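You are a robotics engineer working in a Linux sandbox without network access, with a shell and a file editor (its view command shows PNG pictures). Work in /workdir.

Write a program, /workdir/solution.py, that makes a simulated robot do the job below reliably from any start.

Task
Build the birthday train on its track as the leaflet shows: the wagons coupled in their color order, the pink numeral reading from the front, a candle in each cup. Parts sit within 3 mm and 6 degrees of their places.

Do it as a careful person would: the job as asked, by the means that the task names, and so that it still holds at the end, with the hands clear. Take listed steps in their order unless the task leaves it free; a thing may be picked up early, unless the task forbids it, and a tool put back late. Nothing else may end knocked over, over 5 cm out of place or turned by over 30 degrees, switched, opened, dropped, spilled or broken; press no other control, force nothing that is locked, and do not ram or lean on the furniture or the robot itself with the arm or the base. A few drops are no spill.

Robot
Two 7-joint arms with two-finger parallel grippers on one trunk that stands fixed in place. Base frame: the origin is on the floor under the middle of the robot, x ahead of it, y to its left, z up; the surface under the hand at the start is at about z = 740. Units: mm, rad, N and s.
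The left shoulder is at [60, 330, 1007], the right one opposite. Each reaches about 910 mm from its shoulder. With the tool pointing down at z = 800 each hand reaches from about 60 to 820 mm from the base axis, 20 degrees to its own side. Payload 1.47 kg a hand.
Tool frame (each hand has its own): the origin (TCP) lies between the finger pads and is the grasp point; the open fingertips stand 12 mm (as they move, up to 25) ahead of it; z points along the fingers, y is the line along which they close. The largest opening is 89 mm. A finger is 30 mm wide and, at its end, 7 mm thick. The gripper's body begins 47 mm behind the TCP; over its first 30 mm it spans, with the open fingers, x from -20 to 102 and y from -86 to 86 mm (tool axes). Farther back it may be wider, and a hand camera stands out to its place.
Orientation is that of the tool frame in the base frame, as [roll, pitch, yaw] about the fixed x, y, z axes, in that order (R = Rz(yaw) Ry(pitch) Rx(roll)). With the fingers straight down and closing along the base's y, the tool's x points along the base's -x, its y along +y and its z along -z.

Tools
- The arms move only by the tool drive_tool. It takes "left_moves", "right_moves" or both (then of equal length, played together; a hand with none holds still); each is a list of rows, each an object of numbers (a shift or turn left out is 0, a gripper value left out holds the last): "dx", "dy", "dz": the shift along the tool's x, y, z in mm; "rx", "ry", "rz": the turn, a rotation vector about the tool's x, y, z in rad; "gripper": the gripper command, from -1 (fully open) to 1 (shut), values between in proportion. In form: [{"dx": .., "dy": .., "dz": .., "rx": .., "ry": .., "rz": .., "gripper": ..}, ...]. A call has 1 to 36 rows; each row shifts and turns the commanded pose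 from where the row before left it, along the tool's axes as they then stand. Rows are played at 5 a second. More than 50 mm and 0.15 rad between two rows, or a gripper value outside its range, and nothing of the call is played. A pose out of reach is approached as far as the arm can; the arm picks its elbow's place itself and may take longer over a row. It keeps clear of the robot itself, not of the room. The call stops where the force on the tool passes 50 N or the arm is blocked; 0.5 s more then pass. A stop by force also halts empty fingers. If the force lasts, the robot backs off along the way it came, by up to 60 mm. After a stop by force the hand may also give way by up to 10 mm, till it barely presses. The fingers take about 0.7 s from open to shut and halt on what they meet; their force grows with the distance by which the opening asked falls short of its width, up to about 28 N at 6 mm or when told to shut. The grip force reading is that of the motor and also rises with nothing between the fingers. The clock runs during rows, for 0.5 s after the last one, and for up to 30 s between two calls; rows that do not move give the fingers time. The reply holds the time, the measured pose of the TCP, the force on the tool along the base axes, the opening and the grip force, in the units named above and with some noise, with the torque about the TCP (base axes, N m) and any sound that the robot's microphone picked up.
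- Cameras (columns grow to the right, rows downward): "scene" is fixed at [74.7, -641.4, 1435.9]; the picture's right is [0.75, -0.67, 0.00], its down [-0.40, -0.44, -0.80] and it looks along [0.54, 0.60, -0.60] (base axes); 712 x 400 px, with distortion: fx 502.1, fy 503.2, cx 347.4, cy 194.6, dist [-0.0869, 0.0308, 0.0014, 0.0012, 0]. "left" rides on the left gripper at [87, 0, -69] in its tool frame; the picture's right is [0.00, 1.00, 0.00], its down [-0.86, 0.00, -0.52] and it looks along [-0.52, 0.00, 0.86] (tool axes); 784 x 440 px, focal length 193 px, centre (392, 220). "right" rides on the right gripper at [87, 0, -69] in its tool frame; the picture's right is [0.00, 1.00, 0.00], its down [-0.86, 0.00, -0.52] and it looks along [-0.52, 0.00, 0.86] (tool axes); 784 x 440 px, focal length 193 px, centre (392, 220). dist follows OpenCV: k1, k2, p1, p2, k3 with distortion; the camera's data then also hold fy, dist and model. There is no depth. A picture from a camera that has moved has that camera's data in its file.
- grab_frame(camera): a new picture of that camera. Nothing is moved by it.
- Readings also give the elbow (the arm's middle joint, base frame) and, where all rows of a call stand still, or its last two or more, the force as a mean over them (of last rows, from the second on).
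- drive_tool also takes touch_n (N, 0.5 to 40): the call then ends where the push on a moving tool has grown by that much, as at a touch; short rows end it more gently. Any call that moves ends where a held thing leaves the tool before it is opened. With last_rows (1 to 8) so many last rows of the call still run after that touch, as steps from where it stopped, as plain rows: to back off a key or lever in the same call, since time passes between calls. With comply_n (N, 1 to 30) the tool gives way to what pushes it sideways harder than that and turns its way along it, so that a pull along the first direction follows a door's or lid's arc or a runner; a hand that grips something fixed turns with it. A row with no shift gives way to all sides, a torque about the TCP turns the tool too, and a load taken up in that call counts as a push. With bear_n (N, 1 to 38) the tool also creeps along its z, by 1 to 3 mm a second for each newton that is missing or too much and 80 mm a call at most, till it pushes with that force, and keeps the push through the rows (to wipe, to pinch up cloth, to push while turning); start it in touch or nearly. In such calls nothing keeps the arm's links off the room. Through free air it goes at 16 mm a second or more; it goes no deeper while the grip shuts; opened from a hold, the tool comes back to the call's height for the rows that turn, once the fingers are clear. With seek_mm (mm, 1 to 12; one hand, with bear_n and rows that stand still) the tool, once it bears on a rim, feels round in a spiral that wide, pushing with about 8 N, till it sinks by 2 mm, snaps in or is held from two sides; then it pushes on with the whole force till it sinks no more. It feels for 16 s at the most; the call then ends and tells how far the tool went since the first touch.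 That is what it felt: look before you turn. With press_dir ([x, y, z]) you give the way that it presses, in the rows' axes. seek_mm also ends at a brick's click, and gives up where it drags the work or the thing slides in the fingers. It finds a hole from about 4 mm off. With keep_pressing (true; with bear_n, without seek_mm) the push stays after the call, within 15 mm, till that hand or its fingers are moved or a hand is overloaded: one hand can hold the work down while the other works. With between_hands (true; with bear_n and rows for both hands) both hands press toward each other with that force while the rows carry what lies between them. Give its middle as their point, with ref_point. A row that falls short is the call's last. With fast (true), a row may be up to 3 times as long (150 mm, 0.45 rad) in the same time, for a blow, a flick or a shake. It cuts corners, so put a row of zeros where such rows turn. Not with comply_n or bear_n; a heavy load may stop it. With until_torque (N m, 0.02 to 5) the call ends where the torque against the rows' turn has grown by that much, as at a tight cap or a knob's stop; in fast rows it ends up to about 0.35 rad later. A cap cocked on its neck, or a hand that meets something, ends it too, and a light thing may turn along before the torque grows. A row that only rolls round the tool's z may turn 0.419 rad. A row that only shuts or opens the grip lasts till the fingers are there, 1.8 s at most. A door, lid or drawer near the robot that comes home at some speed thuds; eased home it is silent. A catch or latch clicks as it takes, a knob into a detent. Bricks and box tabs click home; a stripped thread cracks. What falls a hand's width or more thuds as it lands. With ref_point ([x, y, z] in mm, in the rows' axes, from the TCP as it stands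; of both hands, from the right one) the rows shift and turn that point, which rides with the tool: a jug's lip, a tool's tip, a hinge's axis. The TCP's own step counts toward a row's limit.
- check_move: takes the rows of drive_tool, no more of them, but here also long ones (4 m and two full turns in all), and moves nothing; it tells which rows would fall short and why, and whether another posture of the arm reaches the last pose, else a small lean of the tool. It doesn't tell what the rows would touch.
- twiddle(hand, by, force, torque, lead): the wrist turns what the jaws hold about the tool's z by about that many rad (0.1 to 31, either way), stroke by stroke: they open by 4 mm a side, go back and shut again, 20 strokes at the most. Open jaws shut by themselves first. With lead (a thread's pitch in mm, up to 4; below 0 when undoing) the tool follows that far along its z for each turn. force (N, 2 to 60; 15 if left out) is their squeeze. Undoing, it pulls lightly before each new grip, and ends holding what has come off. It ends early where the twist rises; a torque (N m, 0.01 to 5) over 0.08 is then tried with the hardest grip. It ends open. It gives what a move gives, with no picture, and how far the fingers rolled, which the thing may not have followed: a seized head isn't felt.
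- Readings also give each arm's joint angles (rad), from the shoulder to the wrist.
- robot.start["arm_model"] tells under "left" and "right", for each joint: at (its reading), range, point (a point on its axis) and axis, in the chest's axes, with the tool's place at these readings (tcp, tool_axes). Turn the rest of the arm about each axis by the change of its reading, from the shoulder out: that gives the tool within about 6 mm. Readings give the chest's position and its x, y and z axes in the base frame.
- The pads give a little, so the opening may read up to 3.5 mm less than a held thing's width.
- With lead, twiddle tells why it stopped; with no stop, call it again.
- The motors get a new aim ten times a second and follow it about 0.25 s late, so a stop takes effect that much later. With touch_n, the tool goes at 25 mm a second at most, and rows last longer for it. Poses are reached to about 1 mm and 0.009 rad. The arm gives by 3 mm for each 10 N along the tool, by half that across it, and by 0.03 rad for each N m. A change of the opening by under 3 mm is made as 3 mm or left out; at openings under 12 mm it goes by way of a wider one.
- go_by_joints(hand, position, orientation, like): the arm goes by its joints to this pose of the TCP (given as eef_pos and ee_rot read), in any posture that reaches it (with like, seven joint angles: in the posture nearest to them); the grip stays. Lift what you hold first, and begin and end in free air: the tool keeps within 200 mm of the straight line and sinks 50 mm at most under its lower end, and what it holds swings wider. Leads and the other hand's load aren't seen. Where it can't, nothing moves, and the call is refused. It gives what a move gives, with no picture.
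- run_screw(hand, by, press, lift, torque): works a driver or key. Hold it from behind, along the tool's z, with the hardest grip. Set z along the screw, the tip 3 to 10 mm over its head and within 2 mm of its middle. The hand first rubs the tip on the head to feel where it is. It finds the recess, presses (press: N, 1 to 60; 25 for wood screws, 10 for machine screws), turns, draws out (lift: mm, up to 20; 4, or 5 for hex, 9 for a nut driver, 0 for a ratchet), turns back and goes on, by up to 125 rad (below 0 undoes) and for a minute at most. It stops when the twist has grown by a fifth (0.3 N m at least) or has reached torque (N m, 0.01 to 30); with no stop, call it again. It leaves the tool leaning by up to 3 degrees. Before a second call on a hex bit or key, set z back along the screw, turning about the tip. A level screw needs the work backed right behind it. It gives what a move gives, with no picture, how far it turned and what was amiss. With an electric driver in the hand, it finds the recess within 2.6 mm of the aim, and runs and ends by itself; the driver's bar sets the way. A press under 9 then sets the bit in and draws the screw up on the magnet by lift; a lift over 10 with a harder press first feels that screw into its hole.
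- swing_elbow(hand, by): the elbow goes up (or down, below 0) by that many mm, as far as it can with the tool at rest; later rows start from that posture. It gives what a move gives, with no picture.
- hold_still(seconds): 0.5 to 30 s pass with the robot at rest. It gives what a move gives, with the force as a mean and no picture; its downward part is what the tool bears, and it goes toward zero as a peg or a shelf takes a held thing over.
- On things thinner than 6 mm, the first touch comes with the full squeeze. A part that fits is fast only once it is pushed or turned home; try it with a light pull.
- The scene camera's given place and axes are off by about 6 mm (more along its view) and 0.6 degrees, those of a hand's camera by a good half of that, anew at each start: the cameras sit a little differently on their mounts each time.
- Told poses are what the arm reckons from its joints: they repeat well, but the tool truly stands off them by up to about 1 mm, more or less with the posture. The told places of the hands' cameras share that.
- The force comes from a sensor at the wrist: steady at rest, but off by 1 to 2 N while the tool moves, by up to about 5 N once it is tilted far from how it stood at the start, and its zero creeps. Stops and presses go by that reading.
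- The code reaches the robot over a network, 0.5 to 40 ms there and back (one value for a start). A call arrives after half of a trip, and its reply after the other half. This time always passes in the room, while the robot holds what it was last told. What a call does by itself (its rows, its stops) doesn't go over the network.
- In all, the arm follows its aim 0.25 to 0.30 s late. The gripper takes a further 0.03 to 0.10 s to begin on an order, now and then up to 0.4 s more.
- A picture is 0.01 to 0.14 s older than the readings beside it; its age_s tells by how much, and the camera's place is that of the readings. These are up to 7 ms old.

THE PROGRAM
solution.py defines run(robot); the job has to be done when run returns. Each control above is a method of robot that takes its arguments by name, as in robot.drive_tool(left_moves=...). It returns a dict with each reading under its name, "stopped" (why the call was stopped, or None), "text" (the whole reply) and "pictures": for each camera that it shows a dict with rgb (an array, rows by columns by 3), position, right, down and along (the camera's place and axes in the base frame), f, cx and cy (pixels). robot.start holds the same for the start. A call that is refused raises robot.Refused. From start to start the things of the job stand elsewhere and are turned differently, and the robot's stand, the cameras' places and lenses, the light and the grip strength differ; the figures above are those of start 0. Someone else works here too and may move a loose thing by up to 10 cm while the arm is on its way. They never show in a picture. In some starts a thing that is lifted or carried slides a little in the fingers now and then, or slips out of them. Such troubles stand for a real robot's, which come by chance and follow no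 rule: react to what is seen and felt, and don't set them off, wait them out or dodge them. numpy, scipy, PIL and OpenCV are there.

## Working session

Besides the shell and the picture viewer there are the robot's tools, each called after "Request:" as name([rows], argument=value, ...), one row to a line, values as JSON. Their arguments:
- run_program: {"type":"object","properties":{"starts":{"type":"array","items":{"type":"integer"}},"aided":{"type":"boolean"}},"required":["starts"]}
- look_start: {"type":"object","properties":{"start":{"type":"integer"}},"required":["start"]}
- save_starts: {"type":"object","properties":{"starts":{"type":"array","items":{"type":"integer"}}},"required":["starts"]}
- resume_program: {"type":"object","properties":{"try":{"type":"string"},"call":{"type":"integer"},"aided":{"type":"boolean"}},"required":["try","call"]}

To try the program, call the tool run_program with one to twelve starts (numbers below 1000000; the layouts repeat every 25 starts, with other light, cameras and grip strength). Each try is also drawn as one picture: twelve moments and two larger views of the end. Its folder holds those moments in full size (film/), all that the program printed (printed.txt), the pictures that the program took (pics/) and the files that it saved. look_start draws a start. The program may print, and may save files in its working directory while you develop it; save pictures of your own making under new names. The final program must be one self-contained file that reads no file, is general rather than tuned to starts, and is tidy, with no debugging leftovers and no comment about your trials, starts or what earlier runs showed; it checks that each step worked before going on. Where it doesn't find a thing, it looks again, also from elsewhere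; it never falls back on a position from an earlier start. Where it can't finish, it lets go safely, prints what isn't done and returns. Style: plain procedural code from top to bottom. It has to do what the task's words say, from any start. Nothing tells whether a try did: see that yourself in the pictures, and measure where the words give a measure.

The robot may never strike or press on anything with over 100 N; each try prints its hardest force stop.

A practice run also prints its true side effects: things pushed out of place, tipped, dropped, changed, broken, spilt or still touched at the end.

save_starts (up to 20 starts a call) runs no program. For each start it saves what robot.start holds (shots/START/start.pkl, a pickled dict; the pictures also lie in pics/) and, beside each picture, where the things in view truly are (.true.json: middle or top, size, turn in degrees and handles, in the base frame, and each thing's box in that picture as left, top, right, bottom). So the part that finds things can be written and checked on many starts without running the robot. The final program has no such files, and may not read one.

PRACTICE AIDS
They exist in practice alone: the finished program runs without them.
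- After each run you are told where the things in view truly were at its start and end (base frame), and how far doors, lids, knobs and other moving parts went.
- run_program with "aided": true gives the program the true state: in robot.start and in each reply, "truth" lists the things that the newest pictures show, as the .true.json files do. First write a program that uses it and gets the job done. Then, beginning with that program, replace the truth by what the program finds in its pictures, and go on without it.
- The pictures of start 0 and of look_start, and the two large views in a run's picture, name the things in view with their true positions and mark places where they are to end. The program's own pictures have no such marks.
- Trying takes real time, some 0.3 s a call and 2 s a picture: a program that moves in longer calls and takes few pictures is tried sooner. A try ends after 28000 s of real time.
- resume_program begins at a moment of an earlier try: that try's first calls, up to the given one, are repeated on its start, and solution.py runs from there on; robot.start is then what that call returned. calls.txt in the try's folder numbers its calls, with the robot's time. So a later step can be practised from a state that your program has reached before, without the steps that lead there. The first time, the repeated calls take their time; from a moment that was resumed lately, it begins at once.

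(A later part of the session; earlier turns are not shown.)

```bash
cd /workdir && ./mk.sh && cat src/a_shapes.py src/b_camera.py src/c_fit.py
```

```text
1856 solution.py
"""Builds the birthday train on its track, step by step as the leaflet shows.

Every part has a shape model. The hand cameras find the parts by colour and
outline, a planner picks a hand and a grasp (setting a part down in between
where one grasp won't do), and each part is lowered by touch and looked at again.
Lengths are in mm, poses are 4 x 4 matrices in the base frame.
"""
import functools
import itertools

import cv2
import numpy as np
from scipy.ndimage import binary_closing, binary_dilation, binary_fill_holes, gaussian_filter1d
from scipy.spatial.transform import Rotation

TABLE = 740.0
HANDS = {'left': 1, 'right': -1}


class Setback(Exception):
    """A step didn't go as planned; look again and try anew."""


class Impasse(Exception):
    """The job can't be finished."""


def attempt(action, *arguments):
    """Whether the action went through without a setback."""
    try:
        action(*arguments)
    except Setback:
        return False
    return True


# ---------------------------------------------------------------- poses

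def frame(x=0.0, y=0.0, z=0.0, yaw=0.0, pitch=0.0, roll=0.0):
    """A pose from a position and angles in degrees."""
    a, b, c = np.radians([yaw, pitch, roll])
    ca, sa, cb, sb, cc, sc = np.cos(a), np.sin(a), np.cos(b), np.sin(b), np.cos(c), np.sin(c)
    return np.array([[ca * cb, ca * sb * sc - sa * cc, ca * sb * cc + sa * sc, x],
                     [sa * cb, sa * sb * sc + ca * cc, sa * sb * cc - ca * sc, y],
                     [-sb, cb * sc, cb * cc, z],
                     [0, 0, 0, 1]])


def level_frame(point, tool):
    """An upright frame at this point, with its y as near as may be along the tool's."""
    return frame(*point, np.degrees(np.arctan2(-tool[0, 1], tool[1, 1])))


def carry(pose, points):
    return np.asarray(points, float) @ pose[:3, :3].T + pose[:3, 3]


def inverse(pose):
    return np.linalg.inv(pose)


def shifted(pose, shift):
    return frame(*shift) @ pose


def turned(pose, rotation_vector, pivot):
    turn = np.eye(4)
    turn[:3, :3] = Rotation.from_rotvec(rotation_vector).as_matrix()
    turn[:3, 3] = pivot - turn[:3, :3] @ pivot
    return turn @ pose


def turn_between(a, b):
    """The rotation vector, in base axes, that turns pose a into pose b."""
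    return Rotation.from_matrix(b[:3, :3] @ a[:3, :3].T).as_rotvec()


def length(vectors):
    return np.linalg.norm(vectors, axis=-1)


def unit(vectors):
    return vectors / np.maximum(length(vectors), 1e-9)[..., None]


# ---------------------------------------------------------------- shapes
# A shape is a list of convex pieces. A piece is a colour and two rings of points.
# A part's origin is the middle of its foot, and its x points to the train's rear.

def rectangle(x0, x1, width, z, y=0.0):
    return np.array([[x0, y - width / 2, z], [x1, y - width / 2, z],
                     [x1, y + width / 2, z], [x0, y + width / 2, z]], float)


def circle(x, diameter, z, corners=24):
    angles = np.arange(corners) * 2 * np.pi / corners
    radius = diameter / 2 * (1 + 3.3 / corners ** 2)
    return np.stack([x + radius * np.cos(angles), radius * np.sin(angles), np.full(corners, z)], 1)


def box(colour, x0, x1, width, z0, z1, y=0.0):
    return colour, rectangle(x0, x1, width, z0, y), rectangle(x0, x1, width, z1, y)


def cone(colour, x, d0, d1, z0, z1):
    return colour, circle(x, d0, z0), circle(x, d1, z1)


def hoop(x, diameter, z):
    return circle(0, diameter, x)[:, [2, 0, 1]] + [0, 0, z]


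def barrel(colour, x0, x1, diameter, z):
    return colour, hoop(x0, diameter, z), hoop(x1, diameter, z)


def wheels(xs, z):
    return [('black', *(circle(0, 24, side * y, 16)[:, [1, 2, 0]] + [x, 0, z] for y in (20.5, 26.5)))
            for x in xs for side in (-1, 1)]


def prism(colour, outline, axis, lo, hi):
    return (colour, *(np.insert(np.array(outline, float), axis, end, axis=1) for end in (lo, hi)))


def face_plane(corners, inside):
    middle = corners.mean(0)
    normal = unit(np.cross(corners - middle, np.roll(corners, -1, 0) - middle).sum(0))
    normal *= np.sign(normal @ (middle - inside))
    return np.append(normal, normal @ middle)


def shape(pieces, rounded=(), rims=()):
    """Faces and edges of the pieces. Rounded pieces get no edges; rims are mouths of holes and painted hoops."""
    planes, edges = [], []
    for index, (colour, low, high) in enumerate([*pieces, *rounded]):
        inside, count = np.vstack([low, high]).mean(0), len(low)
        ends = [face_plane(low, inside), face_plane(high, inside)]
        sides = [face_plane(np.array([low[i - 1], low[i], high[i], high[i - 1]]), inside) for i in range(count)]
        planes.append(np.array(ends + sides))
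        for i in range(count if index < len(pieces) else 0):
            for a, b, face, other in ((low[i - 1], low[i], ends[0], sides[i]),
                                      (high[i - 1], high[i], ends[1], sides[i]),
                                      (low[i - 1], high[i - 1], sides[i - 1], sides[i])):
                edges.append((a, b, face[:3], other[:3], face[:3] @ other[:3] < 0.8, index, colour))
    for rim in rims:
        for a, b in zip(np.roll(rim, 1, 0), rim):
            out = unit((a + b) / 2 - rim.mean(0)) if np.ptp(rim[:, 2]) else np.array([0.0, 0.0, 1.0])
            edges.append((a + 0.15 * out, b + 0.15 * out, out, out, True, -1, pieces[0][0]))
    model = dict(zip(('a', 'b', 'face', 'other', 'sharp', 'piece', 'colour'), map(np.array, zip(*edges))))
    model['solids'] = [(colour, np.vstack([low, high])) for colour, low, high in [*pieces, *rounded]]
    model['planes'] = np.vstack(planes)
    model['first'] = np.cumsum([0] + [len(p) for p in planes[:-1]])
    model['points'] = np.vstack([points for _, points in model['solids']])
    model['middle'] = (model['points'].min(0) + model['points'].max(0)) / 2
    model['radius'] = length(model['points'] - model['middle']).max()
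    return model


def depth_in(model, points):
    """How deep these points lie inside the model; negative outside."""
    outside = points @ model['planes'][:, :3].T - model['planes'][:, 3]
    return -np.maximum.reduceat(outside, model['first'], axis=1).min(1)


def wagon(colour, holes):
    return shape([box(colour, -40, 40, 40, 11.2, 30), cone('gold', -51, 17.5, 17.5, 18, 21.6),
                  cone('gold', 51, 6, 6, 14.6, 27.2), *wheels((-24, 24), 12)],
                 [box('gold', 40, 57.5, 12, 12, 14.6)], [*holes, circle(-51, 8, 21.6)])


CUP_HOLES = [circle(-22, 19, 30), circle(22, 19, 30)]
SHAPES = {
    'track': shape([box('red', -52, 52, 40, 22, 42), box('wood', -66, 394, 36.4, 0, 16),
                    box('wood', -66, 394, 11, 0, 16, 34.5), box('wood', -66, 394, 11, 0, 16, -34.5),
                    cone('gold', 63, 6, 6, 27, 39.5), *wheels((-35, -9, 33.5), 23.5)],
                   [box('wood', -66, 394, 58, 0, 12), box('red', 26.5, 37.5, 11, 42, 56),
                    box('gold', 52, 69.5, 12, 24.5, 27), box('black', -64, -52, 34, 17, 28)],
                   [rectangle(-45.6, 5.4, 23.1, 42)]),
    'rack': shape([box('wood', -100, 100, 40, 0, 23)]),
    'boiler': shape([barrel('teal', -27.6, 28.1, 32, 24.5), box('teal', -25.6, 23.6, 22.3, 0, 17),
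                     cone('teal', -15.7, 17, 17, 35, 42.7), cone('wood', -15.7, 7.2, 7.2, 42.7, 52.5)],
                    [cone('gold', 11, 11.5, 9, 39, 50), barrel('gold', -33, -28, 9, 24.5)],
                    [hoop(x, 32.4, 24.5) for x in (-3.7, -1.2, 20.4, 22.9)]),
    'cab': shape([box('yellow', -17.7, 17.7, 35.4, 0, 42.4), box('red', -20, 20, 40, 43, 46)]),
    'stack': shape([cone('black', 0, 15.5, 15.5, 0, 12), cone('black', 0, 15.5, 25, 12, 22),
                    cone('black', 0, 25, 25, 22, 31.3)]),
    'purple': wagon('purple', [rectangle(-20.5, 20.5, 17, 30)]),
    'blue': wagon('blue', CUP_HOLES),
    'orange': wagon('orange', CUP_HOLES),
    'numeral': shape([box('pink', -20, 20, 15.4, 0, 11.8), box('pink', 3, 12.8, 11.7, 11.8, 64),
                      box('pink', -20, 20, 11.7, 23, 32),
                      prism('pink', [(-20, 32), (-10.5, 32), (3, 50.5), (3, 64)], 1, -5.85, 5.85)]),
    'cup': shape([cone('gold', 0, 22, 22, 11, 20), cone('gold', 0, 16.2, 16.2, 0, 11)], rims=[circle(0, 14.7, 20)]),
    'candle': shape([cone('white', 0, 12, 12, 1, 64)],
                    [cone('white', 0, 12, 3, 64, 71), cone('white', 0, 9, 11, 0, 1)]),
}

# The ways a part can come to rest on the table, as (pitch, roll); the first is upright.
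ON_SIDE = [(0, 0), (0, 90), (0, -90), (0, 180)]
RESTS = {'track': [(0, 0)], 'rack': [(0, 0)], 'boiler': [(0, 0), (0, 86), (0, -86), (90, 0)],
         'cab': [(0, 0), (87, 0), (180, 0)], 'stack': [(0, 0), (80, 0), (180, 0)],
         'cup': [(0, 0), (82, 0), (180, 0)], 'candle': [(0, 0), (90, 0)],
         'numeral': [(0, 0), (0, 92), (0, -92), (90, 0), (-90, 0)],
         'purple': ON_SIDE, 'blue': ON_SIDE, 'orange': ON_SIDE}
ROUND = ('stack', 'cup', 'candle')
WAGONS = ('purple', 'blue', 'orange')
FIXTURES = ('track', 'rack')
SYMMETRY = {'cab': 90, 'rack': 180}


def resting(kind, rest, yaw, x=0.0, y=0.0, z=TABLE):
    """The pose of a part that rests at height z with its first piece over (x, y)."""
    pose = frame(0, 0, 0, yaw, *rest)
    body = carry(pose, SHAPES[kind]['solids'][0][1]).mean(0)
    return shifted(pose, (x - body[0], y - body[1], z - carry(pose, SHAPES[kind]['points'])[:, 2].min()))


def distinct_yaws(kind, rest, step):
    if rest[0] % 180:
        return range(0, 360, step)
    return [0] if kind in ROUND else range(0, SYMMETRY.get(kind, 360), step)


def look_alikes(kind, pose, step=15):
    """The poses that leave the part looking the same."""
    if kind in ROUND and abs(pose[2, 2]) < 0.97:
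        pose = pose @ frame(yaw=np.degrees(np.arctan2(pose[2, 1], pose[2, 0])))
    return [pose @ frame(yaw=yaw) for yaw in range(0, 360, step if kind in ROUND else SYMMETRY.get(kind, 360))]


def nearest_alike(kind, pose, other):
    return max(look_alikes(kind, pose, 2), key=lambda alike: (alike[:3, :3] * other[:3, :3]).sum())


def middle_of(kind, pose):
    return carry(pose, SHAPES[kind]['middle'])


def apart(kind, pose, other):
    """The distance in mm and the angle in degrees between two poses of a part."""
    return (length(middle_of(kind, pose) - middle_of(kind, other)),
            np.degrees(length(turn_between(nearest_alike(kind, pose, other), other))))


def fingertip(gap):
    """How far the fingertips stand ahead of the TCP at this opening."""
    return np.sqrt(55 ** 2 - ((gap - 18) / 2) ** 2) - 30.3


@functools.lru_cache(maxsize=None)
def gripper_shape(gap):
    tip, pad = fingertip(gap), gap / 2
    pieces = [prism('white', [(-49, -90), (-49, -54), (-38, -46.5), (38, -46.5), (49, -54), (49, -90)], 0, -24, 24)]
    for side in (-1, 1):
        link = np.array([(pad + 2, tip - 46), (pad + 7, tip - 36), (pad + 17, tip - 38), (pad + 42, tip - 62),
                         (pad + 42, tip - 74), (8, -75)]) * [side, 1]
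        pieces += [box('black', -15.5, 15.5, 7.4, tip - 42, tip, side * (pad + 3.7)),
                   box('black', -8, 8, 14, tip - 52, tip - 11, side * (pad + 7)),
                   prism('black', link, 0, -14, 14)]
    return shape(pieces)


# ---------------------------------------------------------------- pictures

CAMERA_MOUNT = frame(86, 0, -70) @ frame(pitch=-31.06) @ frame(yaw=90)
# Straight stretches of one half of the open gripper's outline, in the tool frame.
GRIPPER_OUTLINE = np.array([
    [14.61, 47.41, 11.16, 14.60, 51.67, 11.16], [15.59, 51.51, 9.52, 15.60, 51.53, -3.55],
    [7.47, 58.51, -1.08, 7.50, 58.56, -22.39], [12.02, 44.48, 10.83, -7.69, 44.49, 10.82],
    [-14.72, 44.60, 6.95, -14.72, 44.59, -22.72], [7.26, 65.81, -34.79, 7.26, 75.67, -44.60],
    [23.87, 34.17, -47.04, 23.87, 38.26, -47.75], [23.87, 38.86, -47.89, 23.87, 42.95, -49.44],
    [23.86, 43.35, -49.66, 23.86, 45.94, -51.41], [23.86, 46.40, -51.74, 23.86, 47.89, -53.85],
    [23.86, 48.02, -54.21, 23.86, 48.60, -56.25], [23.86, 10.28, -46.58, 23.83, 28.05, -46.73]])
TABLE_SAMPLES = np.array(list(itertools.product(range(200, 800, 12), range(-540, 540, 12), [TABLE])))
TABLE_GREY = np.array([104.0, 112.0, 122.0])
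# From which hue to which, and the least saturation.
HUES = {'red': (-15, 9, 0.42), 'orange': (10, 32, 0.45), 'wood': (26, 48, 0.17), 'gold': (22, 58, 0.5),
        'yellow': (36, 60, 0.42), 'teal': (160, 202, 0.35), 'blue': (206, 232, 0.38),
        'purple': (242, 285, 0.28), 'pink': (300, 343, 0.24)}


def square(size):
    return np.ones((size, size), np.uint8)


def project(view, points):
    local = (points - view['pose'][:3, 3]) @ view['pose'][:3, :3]
    return view['centre'] + view['f'] * local[..., :2] / np.maximum(local[..., 2:], 1.0)


def ray_point(view, pixel, z):
    """Where the ray through this pixel comes down to height z."""
    ray = view['pose'][:3, :3] @ np.append((pixel - view['centre']) / view['f'], 1)
    return view['pose'][:3, 3] + ray * (z - view['pose'][2, 3]) / min(ray[2], -1e-3)


def lookup(image, pixels):
    """The image's values at these pixels, zero outside of it."""
    pixels = np.asarray(pixels, np.float32).reshape(len(pixels), -1, 2)
    return cv2.remap(image, pixels, None, cv2.INTER_NEAREST)


def fill(image, pixels, value):
    hull = cv2.convexHull(np.clip(pixels * 16, -1e6, 1e6).astype(np.int32))
    cv2.fillConvexPoly(image, hull, value, shift=4)


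def silhouette(view, model, pose, grow, colours=None):
    mask = np.zeros(view['rgb'].shape[:2], np.uint8)
    for colour, points in model['solids']:
        if colours is None or colour in colours:
            fill(mask, project(view, carry(pose, points)), 1)
    return cv2.dilate(mask, square(2 * grow + 1))


def sort_colours(rgb):
    """A mask for each colour. Gold mirrors what is near and white greys in shade, so they get a wide and a pure one."""
    hue, saturation, value = cv2.split(cv2.cvtColor(cv2.GaussianBlur(rgb, (0, 0), 0.6), cv2.COLOR_RGB2HSV))
    masks = {name: ((hue - lo) % 360 < hi - lo) & (saturation > pale) & (value > 16)
             for name, (lo, hi, pale) in HUES.items()}
    masks['gold'] |= masks['wood'] & binary_dilation(masks['gold'], square(3))
    pure_gold = binary_fill_holes(binary_dilation((abs(hue - 49) < 10) & (saturation > 0.52) & (value > 16), square(3)))
    masks['pure gold'] = pure_gold & (masks['gold'] | masks['orange'])
    masks['wood'] &= saturation < 0.66
    masks['teal'] = binary_closing(masks['teal'], square(5))
    masks['black'] = (value < 62) & (saturation * value < 24)
    masks['white'] = (value > 45) & (saturation < 0.24) & ((saturation < 0.1) | (hue < 130))
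    masks['pure white'] = (value > 75) & (saturation < 0.17) & ((saturation < 0.07) | (hue < 130))
    masks['table'] = (abs(hue - 212) < 17) & (abs(saturation - 0.19) < 0.09) & (value > 55) & (value < 175)
    return {name: mask.astype(np.uint8) for name, mask in masks.items()}


def make_view(picture, tool, mount, gap):
    """A picture with its camera's pose, balanced on the table's grey and sorted into colours."""
    view = dict(pose=tool @ mount, tool=tool, f=picture['f'], centre=np.array([picture['cx'], picture['cy']]) - 0.5,
                rgb=np.asarray(picture['rgb'], np.float32), gripper=gripper_shape(gap))
    view['open'] = 1 - silhouette(view, view['gripper'], tool, 3)
    view['open'][:3] = view['open'][-3:] = view['open'][:, :3] = view['open'][:, -3:] = 0
    pixels = project(view, TABLE_SAMPLES)
    pixels = pixels[lookup(view['open'], pixels)[:, 0] > 0]
    if len(pixels) > 20:
        view['rgb'] = view['rgb'] * (TABLE_GREY / np.median(lookup(view['rgb'], pixels)[:, 0], 0)).astype(np.float32)
    view['colours'] = sort_colours(view['rgb'])
    view['blobs'] = dict(view['colours'], gold=view['colours']['pure gold'], white=view['colours']['pure white'])
    return view


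# ---------------------------------------------------------------- fitting a shape to edges

TRIALS = np.random.default_rng(0).standard_normal((3000, 6)) * np.linspace(0, 1.3, 3000)[:, None] ** 0.25


def hidden(model, pose, points, eye, own=None):
    """Which points lie inside or behind the model, as seen from eye; own is each point's own piece."""
    points, eye = carry(inverse(pose), points), carry(inverse(pose), eye)
    slope = (eye - points) @ model['planes'][:, :3].T
    reach = (model['planes'][:, 3] + 0.1 - points @ model['planes'][:, :3].T) / np.where(slope == 0, 1e-9, slope)
    enter = np.maximum.reduceat(np.where(slope < 0, reach, 0), model['first'], axis=1)
    leave = np.minimum.reduceat(np.where(slope >= 0, reach, 1), model['first'], axis=1)
    crossed = leave > np.maximum(enter, 0)
    if own is not None:
        crossed &= own[:, None] != np.arange(crossed.shape[1])
    return crossed.any(1)


def image_normals(view, points, tangents):
    along = project(view, points + 0.1 * tangents) - project(view, points)
    return unit(along)[:, ::-1] * [-1, 1], length(along) / 0.1


def seen_edges(view, model, pose, others):
    """Points along the model's edges that this view can see, with their outward normals in the picture."""
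    eye = view['pose'][:3, 3]
    sight = unit(carry(inverse(pose), eye) - (model['a'] + model['b']) / 2)
    facing, other = (sight * model['face']).sum(1), (sight * model['other']).sum(1)
    border = (facing > 0) != (other > 0)
    shown = border | (model['sharp'] & (facing > 0.12) & (other > 0.12))
    spans = length(model['b'] - model['a']) * shown
    spans[spans > 150] /= 4
    ends = np.cumsum(spans)
    step = max(2 * length(eye - pose[:3, 3]) / view['f'], ends[-1] / 700)
    marks = np.arange(step / 2, ends[-1], step)
    edge = np.searchsorted(ends, marks)
    runs = (model['b'] - model['a'])[edge]
    points = carry(pose, model['b'][edge] - runs * ((ends[edge] - marks) / spans[edge])[:, None])
    pixels = project(view, points)
    normals, stretch = image_normals(view, points, unit(runs) @ pose[:3, :3].T)
    outward = project(view, points + 0.1 * (model['face'] + model['other'])[edge] @ pose[:3, :3].T) - pixels
    normals *= np.where((normals * outward).sum(1) < 0, -1, 1)[:, None]
    keep = (abs(pixels - view['centre']) < view['centre'] - 6).all(1) & (stretch > 0.1)
    keep &= ~hidden(model, pose, points, eye, model['piece'][edge])
    for other_model, other_pose in [(view['gripper'], view['tool']), *others]:
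        if length(carry(other_pose, other_model['middle']) - eye) - other_model['radius'] < length(points - eye).max():
            keep[keep] = ~hidden(other_model, other_pose, points[keep], eye)
    return points[keep], normals[keep], model['colour'][edge][keep], border[edge][keep]


def edge_profiles(view, pixels, normals, reach):
    """The picture's contrast across each point, every half pixel from -reach to reach."""
    offsets = np.arange(-reach, reach + 0.1, 0.5)
    grid = pixels[:, None] + offsets[:, None] * normals[:, None]
    along = normals[:, None, ::-1] * [-1, 1]
    strips = [cv2.remap(view['rgb'], (grid + side * along).astype(np.float32), None, cv2.INTER_CUBIC,
                        borderMode=cv2.BORDER_REPLICATE) for side in (-0.8, 0, 0.8)]
    return 2 * length(gaussian_filter1d(np.mean(strips, 0), 1.2, axis=1, order=1)), grid


def nearest_peaks(contrast, appeal, radius):
    """The offset of the most likely edge within radius of each profile's middle, and its contrast."""
    middle = contrast.shape[1] // 2
    offsets = (np.arange(1, 2 * middle) - middle) / 2
    peak = (contrast[:, 1:-1] > contrast[:, :-2]) & (contrast[:, 1:-1] >= contrast[:, 2:]) & (abs(offsets) <= radius)
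    merit = peak * appeal[:, 1:-1] * np.exp(-(offsets / radius) ** 2)
    best, rows = merit.argmax(1), np.arange(len(contrast))
    before, at, after = (contrast[rows, best + i] for i in range(3))
    fraction = 0.25 * (before - after) / np.minimum(before - 2 * at + after, -1e-6)
    return offsets[best] + np.clip(fraction, -0.5, 0.5), at * (merit.max(1) > 0)


def pixel_gains(view, points, normals, pivot):
    """How far each point moves along its normal for a shift of the shape, and for a turn about pivot."""
    axes = view['pose'][:3, :3]
    local = (points - view['pose'][:3, 3]) @ axes
    toward = -(normals * local[:, :2]).sum(1) / local[:, 2]
    gain = view['f'] / local[:, 2:] * (np.column_stack([normals, toward]) @ axes.T)
    return np.hstack([gain, np.cross(points - pivot, gain)])


def edge_evidence(views, model, pose, others, pivot, reach):
    """Contrast, colour match, gains and border flags of all seen edge points, or None if few are seen."""
    found = []
    for view in views:
        points, normals, colours, border = seen_edges(view, model, pose, others)
        if len(points) < 8:
            continue
        contrast, grid = edge_profiles(view, project(view, points), normals, reach)
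        match = np.ones_like(contrast)
        for colour in set(colours[border]):
            chosen = border & (colours == colour)
            match[chosen] = lookup(view['colours'][colour], grid[chosen] - 1.5 * normals[chosen, None])
        found.append((contrast, match, pixel_gains(view, points, normals, pivot), border))
    return [np.concatenate(column) for column in zip(*found)] or None


def fit(views, kind, guess, spread, others=(), about=None, blur=0.9):
    """The pose that best explains the edges, and the share of the outline that bears it out within blur pixels.

    spread tells how far the guess may be off, in mm along and degrees round the axes
    of the pose 'about' (by default the base axes, at the part's origin).
    """
    model, pose = SHAPES[kind], guess
    about = frame(*guess[:3, 3]) if about is None else about
    pivot = about[:3, 3]
    scale = np.kron(np.eye(2), about[:3, :3]) * np.append(spread[:3], np.radians(spread[3:]))
    state = np.zeros(6)
    for scatter, radius in ((1.0, 18), (0.25, 6), (0, 2.5), (0, 1.5), (0, 1.5)):
        evidence = edge_evidence(views, model, pose, others, pivot + scale[:3] @ state, int(radius) + 3)
        if evidence is None:
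            return guess, 0.0
        contrast, match, gains, border = evidence
        gains = gains @ scale
        appeal = np.sqrt(np.minimum(contrast, 30) / 30) * (0.4 + 0.6 * match)
        if scatter:
            steps = TRIALS * scatter
            index = np.rint(2 * gains @ steps.T + appeal.shape[1] // 2).astype(int).clip(0, appeal.shape[1] - 1)
            merit = np.take_along_axis(gaussian_filter1d(appeal, 0.5 + scatter, axis=1), index, 1).mean(0)
            state = state + steps[(merit - 0.003 * ((state + steps) ** 2).sum(1)).argmax()]
        else:
            offsets, strength = nearest_peaks(contrast, appeal, radius)
            step = np.zeros(6)
            for _ in range(4):
                misses = offsets - gains @ step
                weights = np.clip((strength - 2) / 12, 0, 1) / (1 + (misses / (0.3 * radius)) ** 2)
                weighted = gains.T * weights
                step = np.linalg.solve(weighted @ gains + np.eye(6), weighted @ offsets - state)
            state = state + step
        pose = shifted(turned(guess, scale[3:] @ state, pivot), scale[:3] @ state)
    agrees = (strength > 3) & (abs(misses) < blur)
    coloured = match[:, match.shape[1] // 2 - 2:match.shape[1] // 2 + 1].max(1) > 0
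    return pose, float((agrees * (0.4 + 0.6 * coloured))[border].sum() / max(border.sum(), 12))


def calibrate(pictures):
    """Where the camera truly sits on the hand, from the outline of the open gripper in these pictures."""
    stretches = np.vstack([GRIPPER_OUTLINE, GRIPPER_OUTLINE * [1, -1, 1, 1, -1, 1]])
    runs = np.repeat(stretches[:, 3:] - stretches[:, :3], 8, 0)
    points = np.repeat(stretches[:, :3], 8, 0) + runs * np.resize(np.arange(0.5, 8) / 8, len(runs))[:, None]
    view = dict(pose=CAMERA_MOUNT, f=pictures[0]['f'], centre=np.array([pictures[0]['cx'], pictures[0]['cy']]) - 0.5,
                rgb=np.mean([picture['rgb'] for picture in pictures], 0).astype(np.float32))
    dark = cv2.GaussianBlur(np.minimum(view['rgb'].mean(2), 70), (0, 0), 1.5)
    slopes = np.dstack([cv2.Sobel(dark, -1, 1, 0), cv2.Sobel(dark, -1, 0, 1)])
    shifts = np.array(list(itertools.product(np.arange(-14, 14.1), repeat=3)))
    across = lookup(slopes, project(view, points - shifts[:, None])) * image_normals(view, points, unit(runs))[0]
    state = np.append(shifts[abs(across.sum(2)).mean(1).argmax()], np.zeros(3))
    stiffness = np.diag([0.0025] * 3 + [1600.0] * 3)
    for radius in (4, 3, 2, 1.5, 1.5, 1.5):
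        view['pose'] = shifted(turned(CAMERA_MOUNT, state[3:], CAMERA_MOUNT[:3, 3]), state[:3])
        pixels, normals = project(view, points), image_normals(view, points, unit(runs))[0]
        contrast = edge_profiles(view, pixels, normals, 7)[0]
        offsets, strength = nearest_peaks(contrast, np.sqrt(contrast), radius)
        gains = -pixel_gains(view, points, normals, view['pose'][:3, 3])
        weighted = gains.T * (strength > 6) * (pixels[:, 1] < 435) / (1 + (offsets / (0.25 * radius)) ** 2)
        state += np.linalg.solve(weighted @ gains + stiffness, weighted @ offsets - stiffness @ state)
    mount = shifted(turned(CAMERA_MOUNT, state[3:], CAMERA_MOUNT[:3, 3]), state[:3])
    return mount, float(((strength > 6) & (abs(offsets) < 0.7)).mean())
```

```bash
cd /workdir && cat src/d_search.py src/e_room.py src/f_motion.py
```

```text
# ---------------------------------------------------------------- searching for a part

ALIKE = {'gold': ('gold', 'yellow'), 'wood': ('wood', 'gold', 'yellow', 'orange'),
         'yellow': ('yellow', 'gold'), 'orange': ('orange', 'gold', 'red')}


def unexplained(view, colour, others):
    """Pixels that show neither the gripper nor a known thing's piece of about this colour."""
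    mask = view['open'].copy()
    for model, pose in others:
        if (carry(pose, model['middle']) - view['pose'][:3, 3]) @ view['pose'][:3, 2] > 30:
            mask &= 1 - silhouette(view, model, pose, 2, ALIKE.get(colour, (colour,)))
    return mask


def blob_places(views, kind, masks, tumbled):
    """Where blobs of about the colour and size of the part's first piece lie.

    That is just over the table, or for a tumbled part at the height on which the views agree.
    """
    colour, corners = SHAPES[kind]['solids'][0]
    sides = np.sort(np.ptp(corners, axis=0))
    coloured = [view['blobs'][colour] & mask for view, mask in zip(views, masks)]
    blurred = [cv2.blur(pixels * np.float32(1), (9, 9)) for pixels in coloured] if tumbled else []
    heights = range(6, 110, 2) if tumbled else [corners[:, 2].mean() * 0.8]
    places = []
    for view, pixels in zip(views, coloured):
        _, _, stats, centres = cv2.connectedComponentsWithStats(pixels)
        for area, centre in zip(stats[1:, 4], centres[1:]):
            if area < 8:
                continue
            ray = np.array([ray_point(view, centre, TABLE + height) for height in heights])
            support = sum((lookup(blur, project(other, ray))[:, 0] for other, blur in zip(views, blurred)
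                           if other is not view), np.zeros(len(ray)))
            place = ray[gaussian_filter1d(support, 3).argmax()]
            sight = place - view['pose'][:3, 3]
            size = area * (sight @ view['pose'][:3, 2]) ** 3 / length(sight) / view['f'] ** 2 / (sides[1] * sides[2])
            if 0.15 < size < 6 and length(sight) < 750 and (support.max() > 0.4 or not tumbled):
                places.append((length(sight) / np.sqrt(min(size, 0.8)), *place))
    kept = []
    for _, *place in sorted(places):
        if all(length(np.subtract(place, other)) > 14 for other in kept):
            kept.append(np.array(place))
    return kept


def window(view, kind, mask, place):
    """A small copy of the part's colours round a place, with the camera that goes with it."""
    model = SHAPES[kind]
    reach = min(model['radius'], 130) + 24
    cube = place + np.array(list(itertools.product((-reach, reach), (-reach, reach), (-20, 40))))
    pixels = project(view, cube).clip(-60, np.array(mask.shape[::-1]) + 60)
    corner, extent = pixels.min(0), np.maximum(np.ptp(pixels, axis=0), 8)
    zoom = min(1.0, (60 + reach / 2) / extent.max())
    colours = list(dict.fromkeys(colour for colour, _ in model['solids']))
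    layers = np.dstack([view['blobs'][colour] & mask for colour in colours[:3]] + [mask]).astype(np.float32)
    if zoom < 0.7:
        layers = cv2.blur(layers, (round(1 / zoom),) * 2)
    size = tuple((extent * zoom).astype(int) + 1)
    layers = cv2.warpAffine(layers, np.column_stack([np.eye(2), -corner]) * zoom, size)
    return dict(pose=view['pose'], f=view['f'] * zoom, centre=(view['centre'] - corner) * zoom,
                colours=colours[:3], layers=layers)


def likeness(patch, kind, pose, slack):
    """How well the shape covers its colours when moved by up to slack mm: (hits, area, best pose)."""
    model, eye, layers = SHAPES[kind], patch['pose'][:3, 3], patch['layers']
    labels = np.zeros(layers.shape[:2], np.uint8)
    solids = [(colour, carry(pose, points)) for colour, points in model['solids'] if colour in patch['colours']]
    for colour, points in sorted(solids, key=lambda solid: (solid[0] != 'wood', -length(solid[1].mean(0) - eye))):
        fill(labels, project(patch, points), 1 + patch['colours'].index(colour))
    halo = (cv2.dilate(labels, square(7)) > 0) & (labels == 0)
    stencil = [(labels == i + 1) - 0.7 * halo * (i == 0 or colour != 'black')
               for i, colour in enumerate(patch['colours'])]
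    middle = carry(pose, model['solids'][0][1]).mean(0)
    margin = int(np.clip(slack * patch['f'] / length(middle - eye), 1, 14))
    padded = cv2.copyMakeBorder(layers, margin, margin, margin, margin, cv2.BORDER_CONSTANT)
    hits = cv2.matchTemplate(padded, np.dstack(stencil + [-0.3 * (labels > 0)]).astype(np.float32), cv2.TM_CCORR)
    row, column = np.unravel_index(hits.argmax(), hits.shape)
    seen = (padded[row:row + labels.shape[0], column:column + labels.shape[1], -1] * (labels > 0)).sum()
    moved = ray_point(patch, project(patch, middle) + [column - margin, row - margin], middle[2])
    whole = max((labels > 0).sum(), 1)
    return (hits.max() + 0.3 * seen) / max(seen, 0.75 * whole), seen / whole, shifted(pose, moved - middle)


def resting_poses(kind, place):
    """For each way to rest on the table, the part's poses at this place."""
    return [[resting(kind, rest, yaw, *place[:2]) for yaw in distinct_yaws(kind, rest, 15)] for rest in RESTS[kind]]


def tumbled_poses(kind, place):
    """The part turned every way round this place."""
    poses = np.tile(np.eye(4), (300 if kind in ROUND else 500 if kind == 'cab' else 1600, 1, 1))
    poses[:, :3, :3] = Rotation.from_quat(TRIALS[-len(poses):, :4]).as_matrix()
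    return frame(*place) @ poses @ frame(*-SHAPES[kind]['solids'][0][1].mean(0))


def buried(kind, pose, others):
    """The share of the part that would lie in the table or inside other things."""
    points = carry(pose, np.vstack([(2 * corners + corners.mean(0)) / 3 for _, corners in SHAPES[kind]['solids']]))
    depths = [depth_in(model, carry(inverse(other), points)) for model, other in others]
    return (np.max([TABLE - points[:, 2], *depths], 0) > 0.5).mean()


def best_pose(views, masks, kind, place, others, tumbled):
    """The score and pose of the best match for the part at about this place."""
    def merit(index):
        ring = place + SHAPES[kind]['solids'][0][1].std(0).max() * TRIALS[-60:, :3] * [1, 1, 0.5]
        return lookup(views[index]['open'], project(views[index], ring)).mean() ** 3 / length(
            place - views[index]['pose'][:3, 3])

    def cover(pose, slack):
        trials = [likeness(patch, kind, pose, slack) for patch in patches]
        return np.average([trial[0] for trial in trials], weights=[trial[1] ** 2 + 1e-3 for trial in trials])

    ranked = sorted(range(len(views)), key=merit, reverse=True)
    chosen = [index for index in ranked[:3] if merit(index) > 0.5 * merit(ranked[0])]
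    if not chosen:
        return 0.0, None
    patches = [window(views[index], kind, masks[index], place) for index in chosen]
    leaders = []
    for poses in [tumbled_poses(kind, place)] if tumbled else resting_poses(kind, place):
        trials = best_first([likeness(patches[0], kind, pose, 20) for pose in poses])[:80 if tumbled else 5]
        leaders += best_first([(cover(pose, 6), pose) for _, _, pose in trials])[:8 if tumbled else 2]
    results = [(0.0, None)]
    for rough, pose in leaders:
        if rough > max(best_first(leaders)[0][0] - 0.2, 0.15):
            upright = pose[2, 2] > 0.999 and not tumbled
            tilt = 0.05 if upright else 6
            for spread in [(4, 4, 4, 12, 12, 12)] * tumbled + [(3, 3, 0.7 if upright else 1.7, tilt, tilt, 7)]:
                pose, quality = fit([views[index] for index in chosen], kind, pose, spread, others)
            score = 0.5 * cover(pose, 2) + 0.5 * quality + 0.03 * upright - 0.02 * tumbled
            results.append((score - 0.8 * buried(kind, pose, others) * (kind not in FIXTURES), pose))
    return best_first(results)[0]


def best_first(results):
    return sorted(results, key=lambda result: -result[0])


def search(views, kind, others, allowed, tumbled=False):
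    """Scores and poses, best first, of the parts of this kind that the views show where allowed(place) holds."""
    masks = [unexplained(view, SHAPES[kind]['solids'][0][0], others) for view in views]
    places = [place for place in blob_places(views, kind, masks, tumbled) if allowed(place)]
    found = []
    for score, pose in best_first([best_pose(views, masks, kind, place, others, tumbled) for place in places]):
        if score > 0.25 and all(length(middle_of(kind, pose) - middle_of(kind, other)) > 20 for _, other in found):
            found.append((score, pose))
    return found


# ---------------------------------------------------------------- what stands in the way
# Maps hold heights over the table in cells of 1 mm: rows along x, columns along y.

MAP_SIZE = (1152, 1600)
MAP_CORNER = np.array([0.0, -800.0])


def cells(points):
    index = (np.asarray(points)[..., :2] - MAP_CORNER).astype(int)
    return index[..., 0].clip(0, MAP_SIZE[0] - 1), index[..., 1].clip(0, MAP_SIZE[1] - 1)


def heights_of(things):
    heights = np.zeros(MAP_SIZE, np.uint8)
    solids = [carry(thing['pose'], points) for thing in things for _, points in SHAPES[thing['kind']]['solids']]
    for points in sorted(solids, key=lambda solid: solid[:, 2].max()):
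        fill(heights, (points[:, :2] - MAP_CORNER)[:, ::-1], max(1, round(points[:, 2].max() - TABLE)))
    return heights


def bare_table(views):
    """The cells that these views show as bare table top."""
    x, y = np.mgrid[2:MAP_SIZE[0]:4, 2:MAP_SIZE[1]:4] + MAP_CORNER[:, None, None]
    grid = np.dstack([x, y, np.full(x.shape, TABLE)])
    bare = np.zeros(x.shape, np.uint8)
    for view in views:
        near = length(grid - view['pose'][:3, 3]) < 750
        bare |= lookup(view['colours']['table'] & view['open'], project(view, grid)) & near
    bare = cv2.morphologyEx(cv2.medianBlur(bare, 3), cv2.MORPH_OPEN, square(5))
    _, labels, stats, _ = cv2.connectedComponentsWithStats(bare, connectivity=4)
    largest = (labels == 1 + stats[1:, 4].argmax()) if len(stats) > 1 else bare
    return np.kron(largest, square(4)).astype(np.uint8)


def surroundings(bare, things):
    """Heights for the large areas that aren't the table: the leaning leaflet and all beyond the edges."""
    known = bare | (cv2.dilate(heights_of(things), square(21)) > 0)
    foreign = cv2.morphologyEx(1 - known, cv2.MORPH_OPEN, square(91)) > 0
    rows = np.arange(MAP_SIZE[0])[:, None]
    last_table = np.maximum.accumulate(np.where(foreign, -1, rows), axis=0)
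    heights = np.where(last_table < 0, 1, np.minimum(1.8 * (rows - last_table), 255))
    heights[:, (~foreign).sum(0) < 300] = 255
    return heights.astype(np.uint8)


def obstacle_maps(world, leave_out=None):
    """The heights of everything, widened for the fingers, for the hand's body and for the wrist."""
    heights = np.maximum(world['surroundings'], heights_of(known_things(world, leave_out)))
    return {name: cv2.dilate(heights, square(size)) for name, size in (('fingers', 5), ('body', 17), ('wrist', 101))}


def known_things(world, leave_out=None):
    return [thing for thing in world['things'] if thing['pose'] is not None and thing is not leave_out]


def shapes_of(things):
    return [(SHAPES[thing['kind']], thing['pose']) for thing in things]


def box_points(xs, ys, zs, spacing):
    """Points all over a box's surface."""
    axes = [np.linspace(lo, hi, int(np.ceil(abs(hi - lo) / spacing)) + 1) for lo, hi in (xs, ys, zs)]
    points = np.array(list(itertools.product(*axes)))
    return points[((points == points.min(0)) | (points == points.max(0))).any(1)]


@functools.lru_cache(maxsize=None)
def box_round(kind):
    points = SHAPES[kind]['points']
    return box_points(*zip(points.min(0), points.max(0)), 12)


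@functools.lru_cache(maxsize=None)
def hand_points(width, opening):
    """Points on the fingers, as they sweep between width and opening, and on the rest of the hand."""
    tip, inner, outer = fingertip(max(width, 18)), width / 2 + 1.5, opening / 2
    fingers = np.vstack([box_points((-15.5, 15.5), (inner, outer + 7.4), (tip - 13, tip), 6.5),
                         box_points((-15.5, 15.5), (inner, outer + 7.4), (tip - 42, tip - 23), 16),
                         box_points((-8, 8), (outer + 14, outer + 14), (tip - 35, tip - 11), 8)])
    links = np.vstack([box_points((-14, 14), (outer + out, outer + out), (tip - back, tip - back), 14)
                       for out, back in ((17, 38), (29, 50), (42, 62), (42, 76))])
    body = np.vstack([links, links * [1, -1, 1], box_points((-24, 24), (-48, 48), (-79, -47), 16),
                      box_points((-40, 40), (-50, 50), (-130, -90), 25),
                      box_points((54, 102), (-30, 30), (-79, -47), 16)])
    return np.vstack([fingers, fingers * [1, -1, 1]]), body


def posture(shoulder, tools):
    """For the elbow-up arm: its stretch, the wrist's twist and bend, and points along wrist and forearm."""
    along = tools[:, :3, 2]
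    hub = wrist = tools[:, :3, 3] - 247 * along
    for _ in range(3):
        arm = wrist - shoulder
        stretch = length(arm)
        fold = np.arccos(np.clip((stretch ** 2 + 351 ** 2 - 298 ** 2) / (2 * 351 * stretch), -1, 1))
        slope = np.arcsin(arm[:, 2] / stretch) - fold - 0.22
        forearm = np.column_stack([unit(arm[:, :2]) * np.cos(slope)[:, None], np.sin(slope)])
        offset = unit(forearm - (forearm * along).sum(1)[:, None] * along)
        wrist = hub - 76 * offset
    twist = -np.arctan2((offset * tools[:, :3, 1]).sum(1), (offset * tools[:, :3, 0]).sum(1))
    bend = np.arccos((forearm * along).sum(1).clip(-1, 1))
    return length(wrist - shoulder), twist, bend, np.stack([hub, hub + 80 * along, wrist, wrist - 90 * forearm], 1)


def height_over(heights, tools, points):
    points = points @ tools[:, :3, :3].transpose(0, 2, 1) + tools[:, None, :3, 3]
    return (points[..., 2] - heights[cells(points)]).min(1) - TABLE


def clearance(world, maps, hand, tools, width, opening):
    """How far the hand could sink from each of these poses before it meets something."""
    fingers, body = hand_points(round(width), round(opening))
    arm = posture(world['shoulder'][hand], tools)[3]
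    return np.min([height_over(maps['fingers'], tools, fingers), height_over(maps['body'], tools, body) - 4,
                   (arm[..., 2] - maps['wrist'][cells(arm)]).min(1) - TABLE - 62], 0)


# ---------------------------------------------------------------- moving the arms

RESTING_JOINTS = [0, -0.5, 0, 2.4, 0, 1.25, 0]


def hand_pose(x, y, z, heading, lean=0.0):
    """The tool pointing down with its camera toward heading, the fingers leaning that way by lean."""
    return frame(x, y, z, heading, -lean, 180)


def raised(pose, height):
    return shifted(pose, (0, 0, height))


def tool_pose(world, hand):
    roll, pitch, yaw = np.degrees(world['state'][hand + '_ee_rot'])
    return frame(*world['state'][hand + '_eef_pos'], yaw, pitch, roll)


def finger_gap(world, hand):
    return world['state'][hand + '_finger_gap']


def wrist_twist(world, hand):
    model = world['robot'].start['arm_model'][hand]
    return world['state'][hand + '_joint angles'][6] * np.sign(np.dot(model['axis'][6], model['tool_axes'][2]))


def glide(world, hand, start, end, step, turn_step, twist=None):
    """Evenly spaced poses from start to end, turning the way round that the wrist allows."""
    if twist is None:
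        twist = wrist_twist(world, hand)
    axis = np.cross(start[:3, 2], end[:3, 2])
    swing = unit(axis) * np.arctan2(length(axis), start[:3, 2] @ end[:3, 2])
    rest = inverse(turned(start, swing, start[:3, 3])) @ end
    spin = np.arctan2(rest[1, 0], rest[0, 0])
    wanted = posture(world['shoulder'][hand], end[None])[1][0] - twist
    if abs(spin) > 0.5 or length(end[:3, 3] - start[:3, 3]) > 150:
        spin += 2 * np.pi * np.round((wanted - spin) / (2 * np.pi))
    shift = end[:3, 3] - start[:3, 3]
    count = int(np.ceil(max(length(shift) / step, np.hypot(spin, length(swing)) / turn_step, 1e-3)))
    return np.array([shifted(turned(start, swing * t, start[:3, 3]), shift * t) @ frame(yaw=np.degrees(spin * t))
                     for t in np.linspace(0, 1, count + 1)])


def rows_through(poses):
    steps = [inverse(before) @ after for before, after in zip(poses, poses[1:])]
    return [dict(zip(('dx', 'dy', 'dz', 'rx', 'ry', 'rz'), map(float, [*step[:3, 3], *turn_between(np.eye(4), step)])))
            for step in steps]


def play(world, hand, rows, **options):
    """Plays rows, and tells why they were stopped, if they were. Notices when the held part is gone."""
    for first in range(0, len(rows), 36):
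        world['state'] = world['robot'].drive_tool(**{hand + '_moves': rows[first:first + 36]}, **options)
        if world['state']['stopped']:
            break
    held = world['held']
    if held and held['hand'] == hand and finger_gap(world, hand) < held['width'] - 5:
        world['state'] = world['robot'].hold_still(seconds=1)
        world['aim'][hand] = tool_pose(world, hand)
        if finger_gap(world, hand) > 4:
            held['width'] = finger_gap(world, hand) + 1
            raise Setback('it has turned in the fingers')
        held['thing']['lead'] = world['aim'][hand][:3, 3]
        world['held'] = None
        raise Setback('it slipped out of the fingers')
    return world['state']['stopped']


def follow(world, hand, poses):
    """Goes through the poses, the first of which is the present aim, and lets the arm settle."""
    stopped = play(world, hand, rows_through([*poses, poses[-1]]))
    if not stopped and length((tool_pose(world, hand) - poses[-1])[:3, 3]) > 1.8:
        stopped = play(world, hand, rows_through([poses[-1]] * 3))
    tool = tool_pose(world, hand)
    miss = (tool - poses[-1])[:3, 3]
    trust = 0.25 if length(miss) < 2 and not stopped else 1.0
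    turn = turn_between(poses[-1], tool)
    world['aim'][hand] = shifted(turned(poses[-1], trust * turn, poses[-1][:3, 3]), trust * miss)
    if stopped or length(miss) > 8:
        raise Setback('the arm fell short' + (f' ({stopped})' if stopped else ''))


def move(world, hand, pose, step=20.0):
    follow(world, hand, glide(world, hand, world['aim'][hand], pose, step, 0.1))


def lower(world, hand, depth, step, force):
    """Goes straight down by depth, or until the push reaches force. Tells whether it touched."""
    start = world['aim'][hand]
    poses = glide(world, hand, start, raised(start, -depth), step, 0.1)
    touched = play(world, hand, rows_through(poses), touch_n=force)
    world['aim'][hand] = raised(start, tool_pose(world, hand)[2, 3] - start[2, 3] if touched else -depth)
    return bool(touched)


def set_gap(world, hand, gap):
    play(world, hand, [{'gripper': float(np.clip(1 - gap / 44.4, -1, 1))}])


def travel(world, hand, end):
    """Goes to end over everything in the way, and no higher than needed."""
    held, start = world['held'], world['aim'][hand]
    maps = obstacle_maps(world, held and held['thing'])
    fine = glide(world, hand, start, end, 8, 0.03)
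    gap = finger_gap(world, hand)
    room = clearance(world, maps, hand, fine, gap, gap) - (8 if held else 20)
    if held:
        load = carry(held['pose'], box_round(held['thing']['kind']))
        room = np.minimum(room, height_over(maps['body'], fine, load) - 12)
    needed = fine[:, 2, 3] + np.maximum(-room, 0)
    needed = np.minimum(np.maximum.accumulate(needed), np.maximum.accumulate(needed[::-1])[::-1])
    corners = [*range(0, len(fine) - 1, 4), len(fine) - 1]
    way = [raised(fine[i], needed[max(i - 4, 0):i + 5].max() - fine[i, 2, 3]) for i in corners]
    poses = [start]
    for corner in [way[0], way[0], *way, way[-1], end]:
        poses += list(glide(world, hand, poses[-1], corner, 30 if held else 45, 0.14)[1:])
    follow(world, hand, poses)


def in_reach(world, hand, stops):
    """Whether the robot says that the hand can go through these poses, from where it is now."""
    poses, twist = [world['aim'][hand]], None
    for stop in stops:
        poses += list(glide(world, hand, poses[-1], stop, 250, 1.0, twist)[1:])
        twist = posture(world['shoulder'][hand], stop[None])[1][0]
    try:
        return 'fall short' not in world['robot'].check_move(**{hand + '_moves': rows_through(poses)})['text']
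    except world['robot'].Refused:
        return False


def home(world, hand):
    x, y, _ = world['shoulder'][hand]
    return hand_pose(x + 280, y + 130 * HANDS[hand], TABLE + 260, 25 * HANDS[hand])


def settle_posture(world, hand):
    """Takes the empty hand home by its joints, elbow up and wrist in mid range. Begin in free air."""
    pose = home(world, hand)
    try:
        world['state'] = world['robot'].go_by_joints(
            hand=hand, position=pose[:3, 3].tolist(), like=RESTING_JOINTS,
            orientation=Rotation.from_matrix(pose[:3, :3]).as_euler('xyz').tolist())
    except world['robot'].Refused:
        return False
    world['aim'][hand] = tool_pose(world, hand)
    return True


def park(world, hand):
    if length((world['aim'][hand] - home(world, hand))[:3, 3]) > 10:
        if not attempt(travel, world, hand, home(world, hand)):
            attempt(move, world, hand, raised(world['aim'][hand], max(0, TABLE + 200 - world['aim'][hand][2, 3])))
        if world['aim'][hand][2, 3] > TABLE + 180:
            settle_posture(world, hand)


def use_hand(world, hand):
    park(world, 'left' if hand == 'right' else 'right')


def look(world, hand):
    picture = world['robot'].grab_frame(camera=hand)['pictures'][hand]
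    return make_view(picture, tool_pose(world, hand), world['mount'][hand], round(finger_gap(world, hand)))
```

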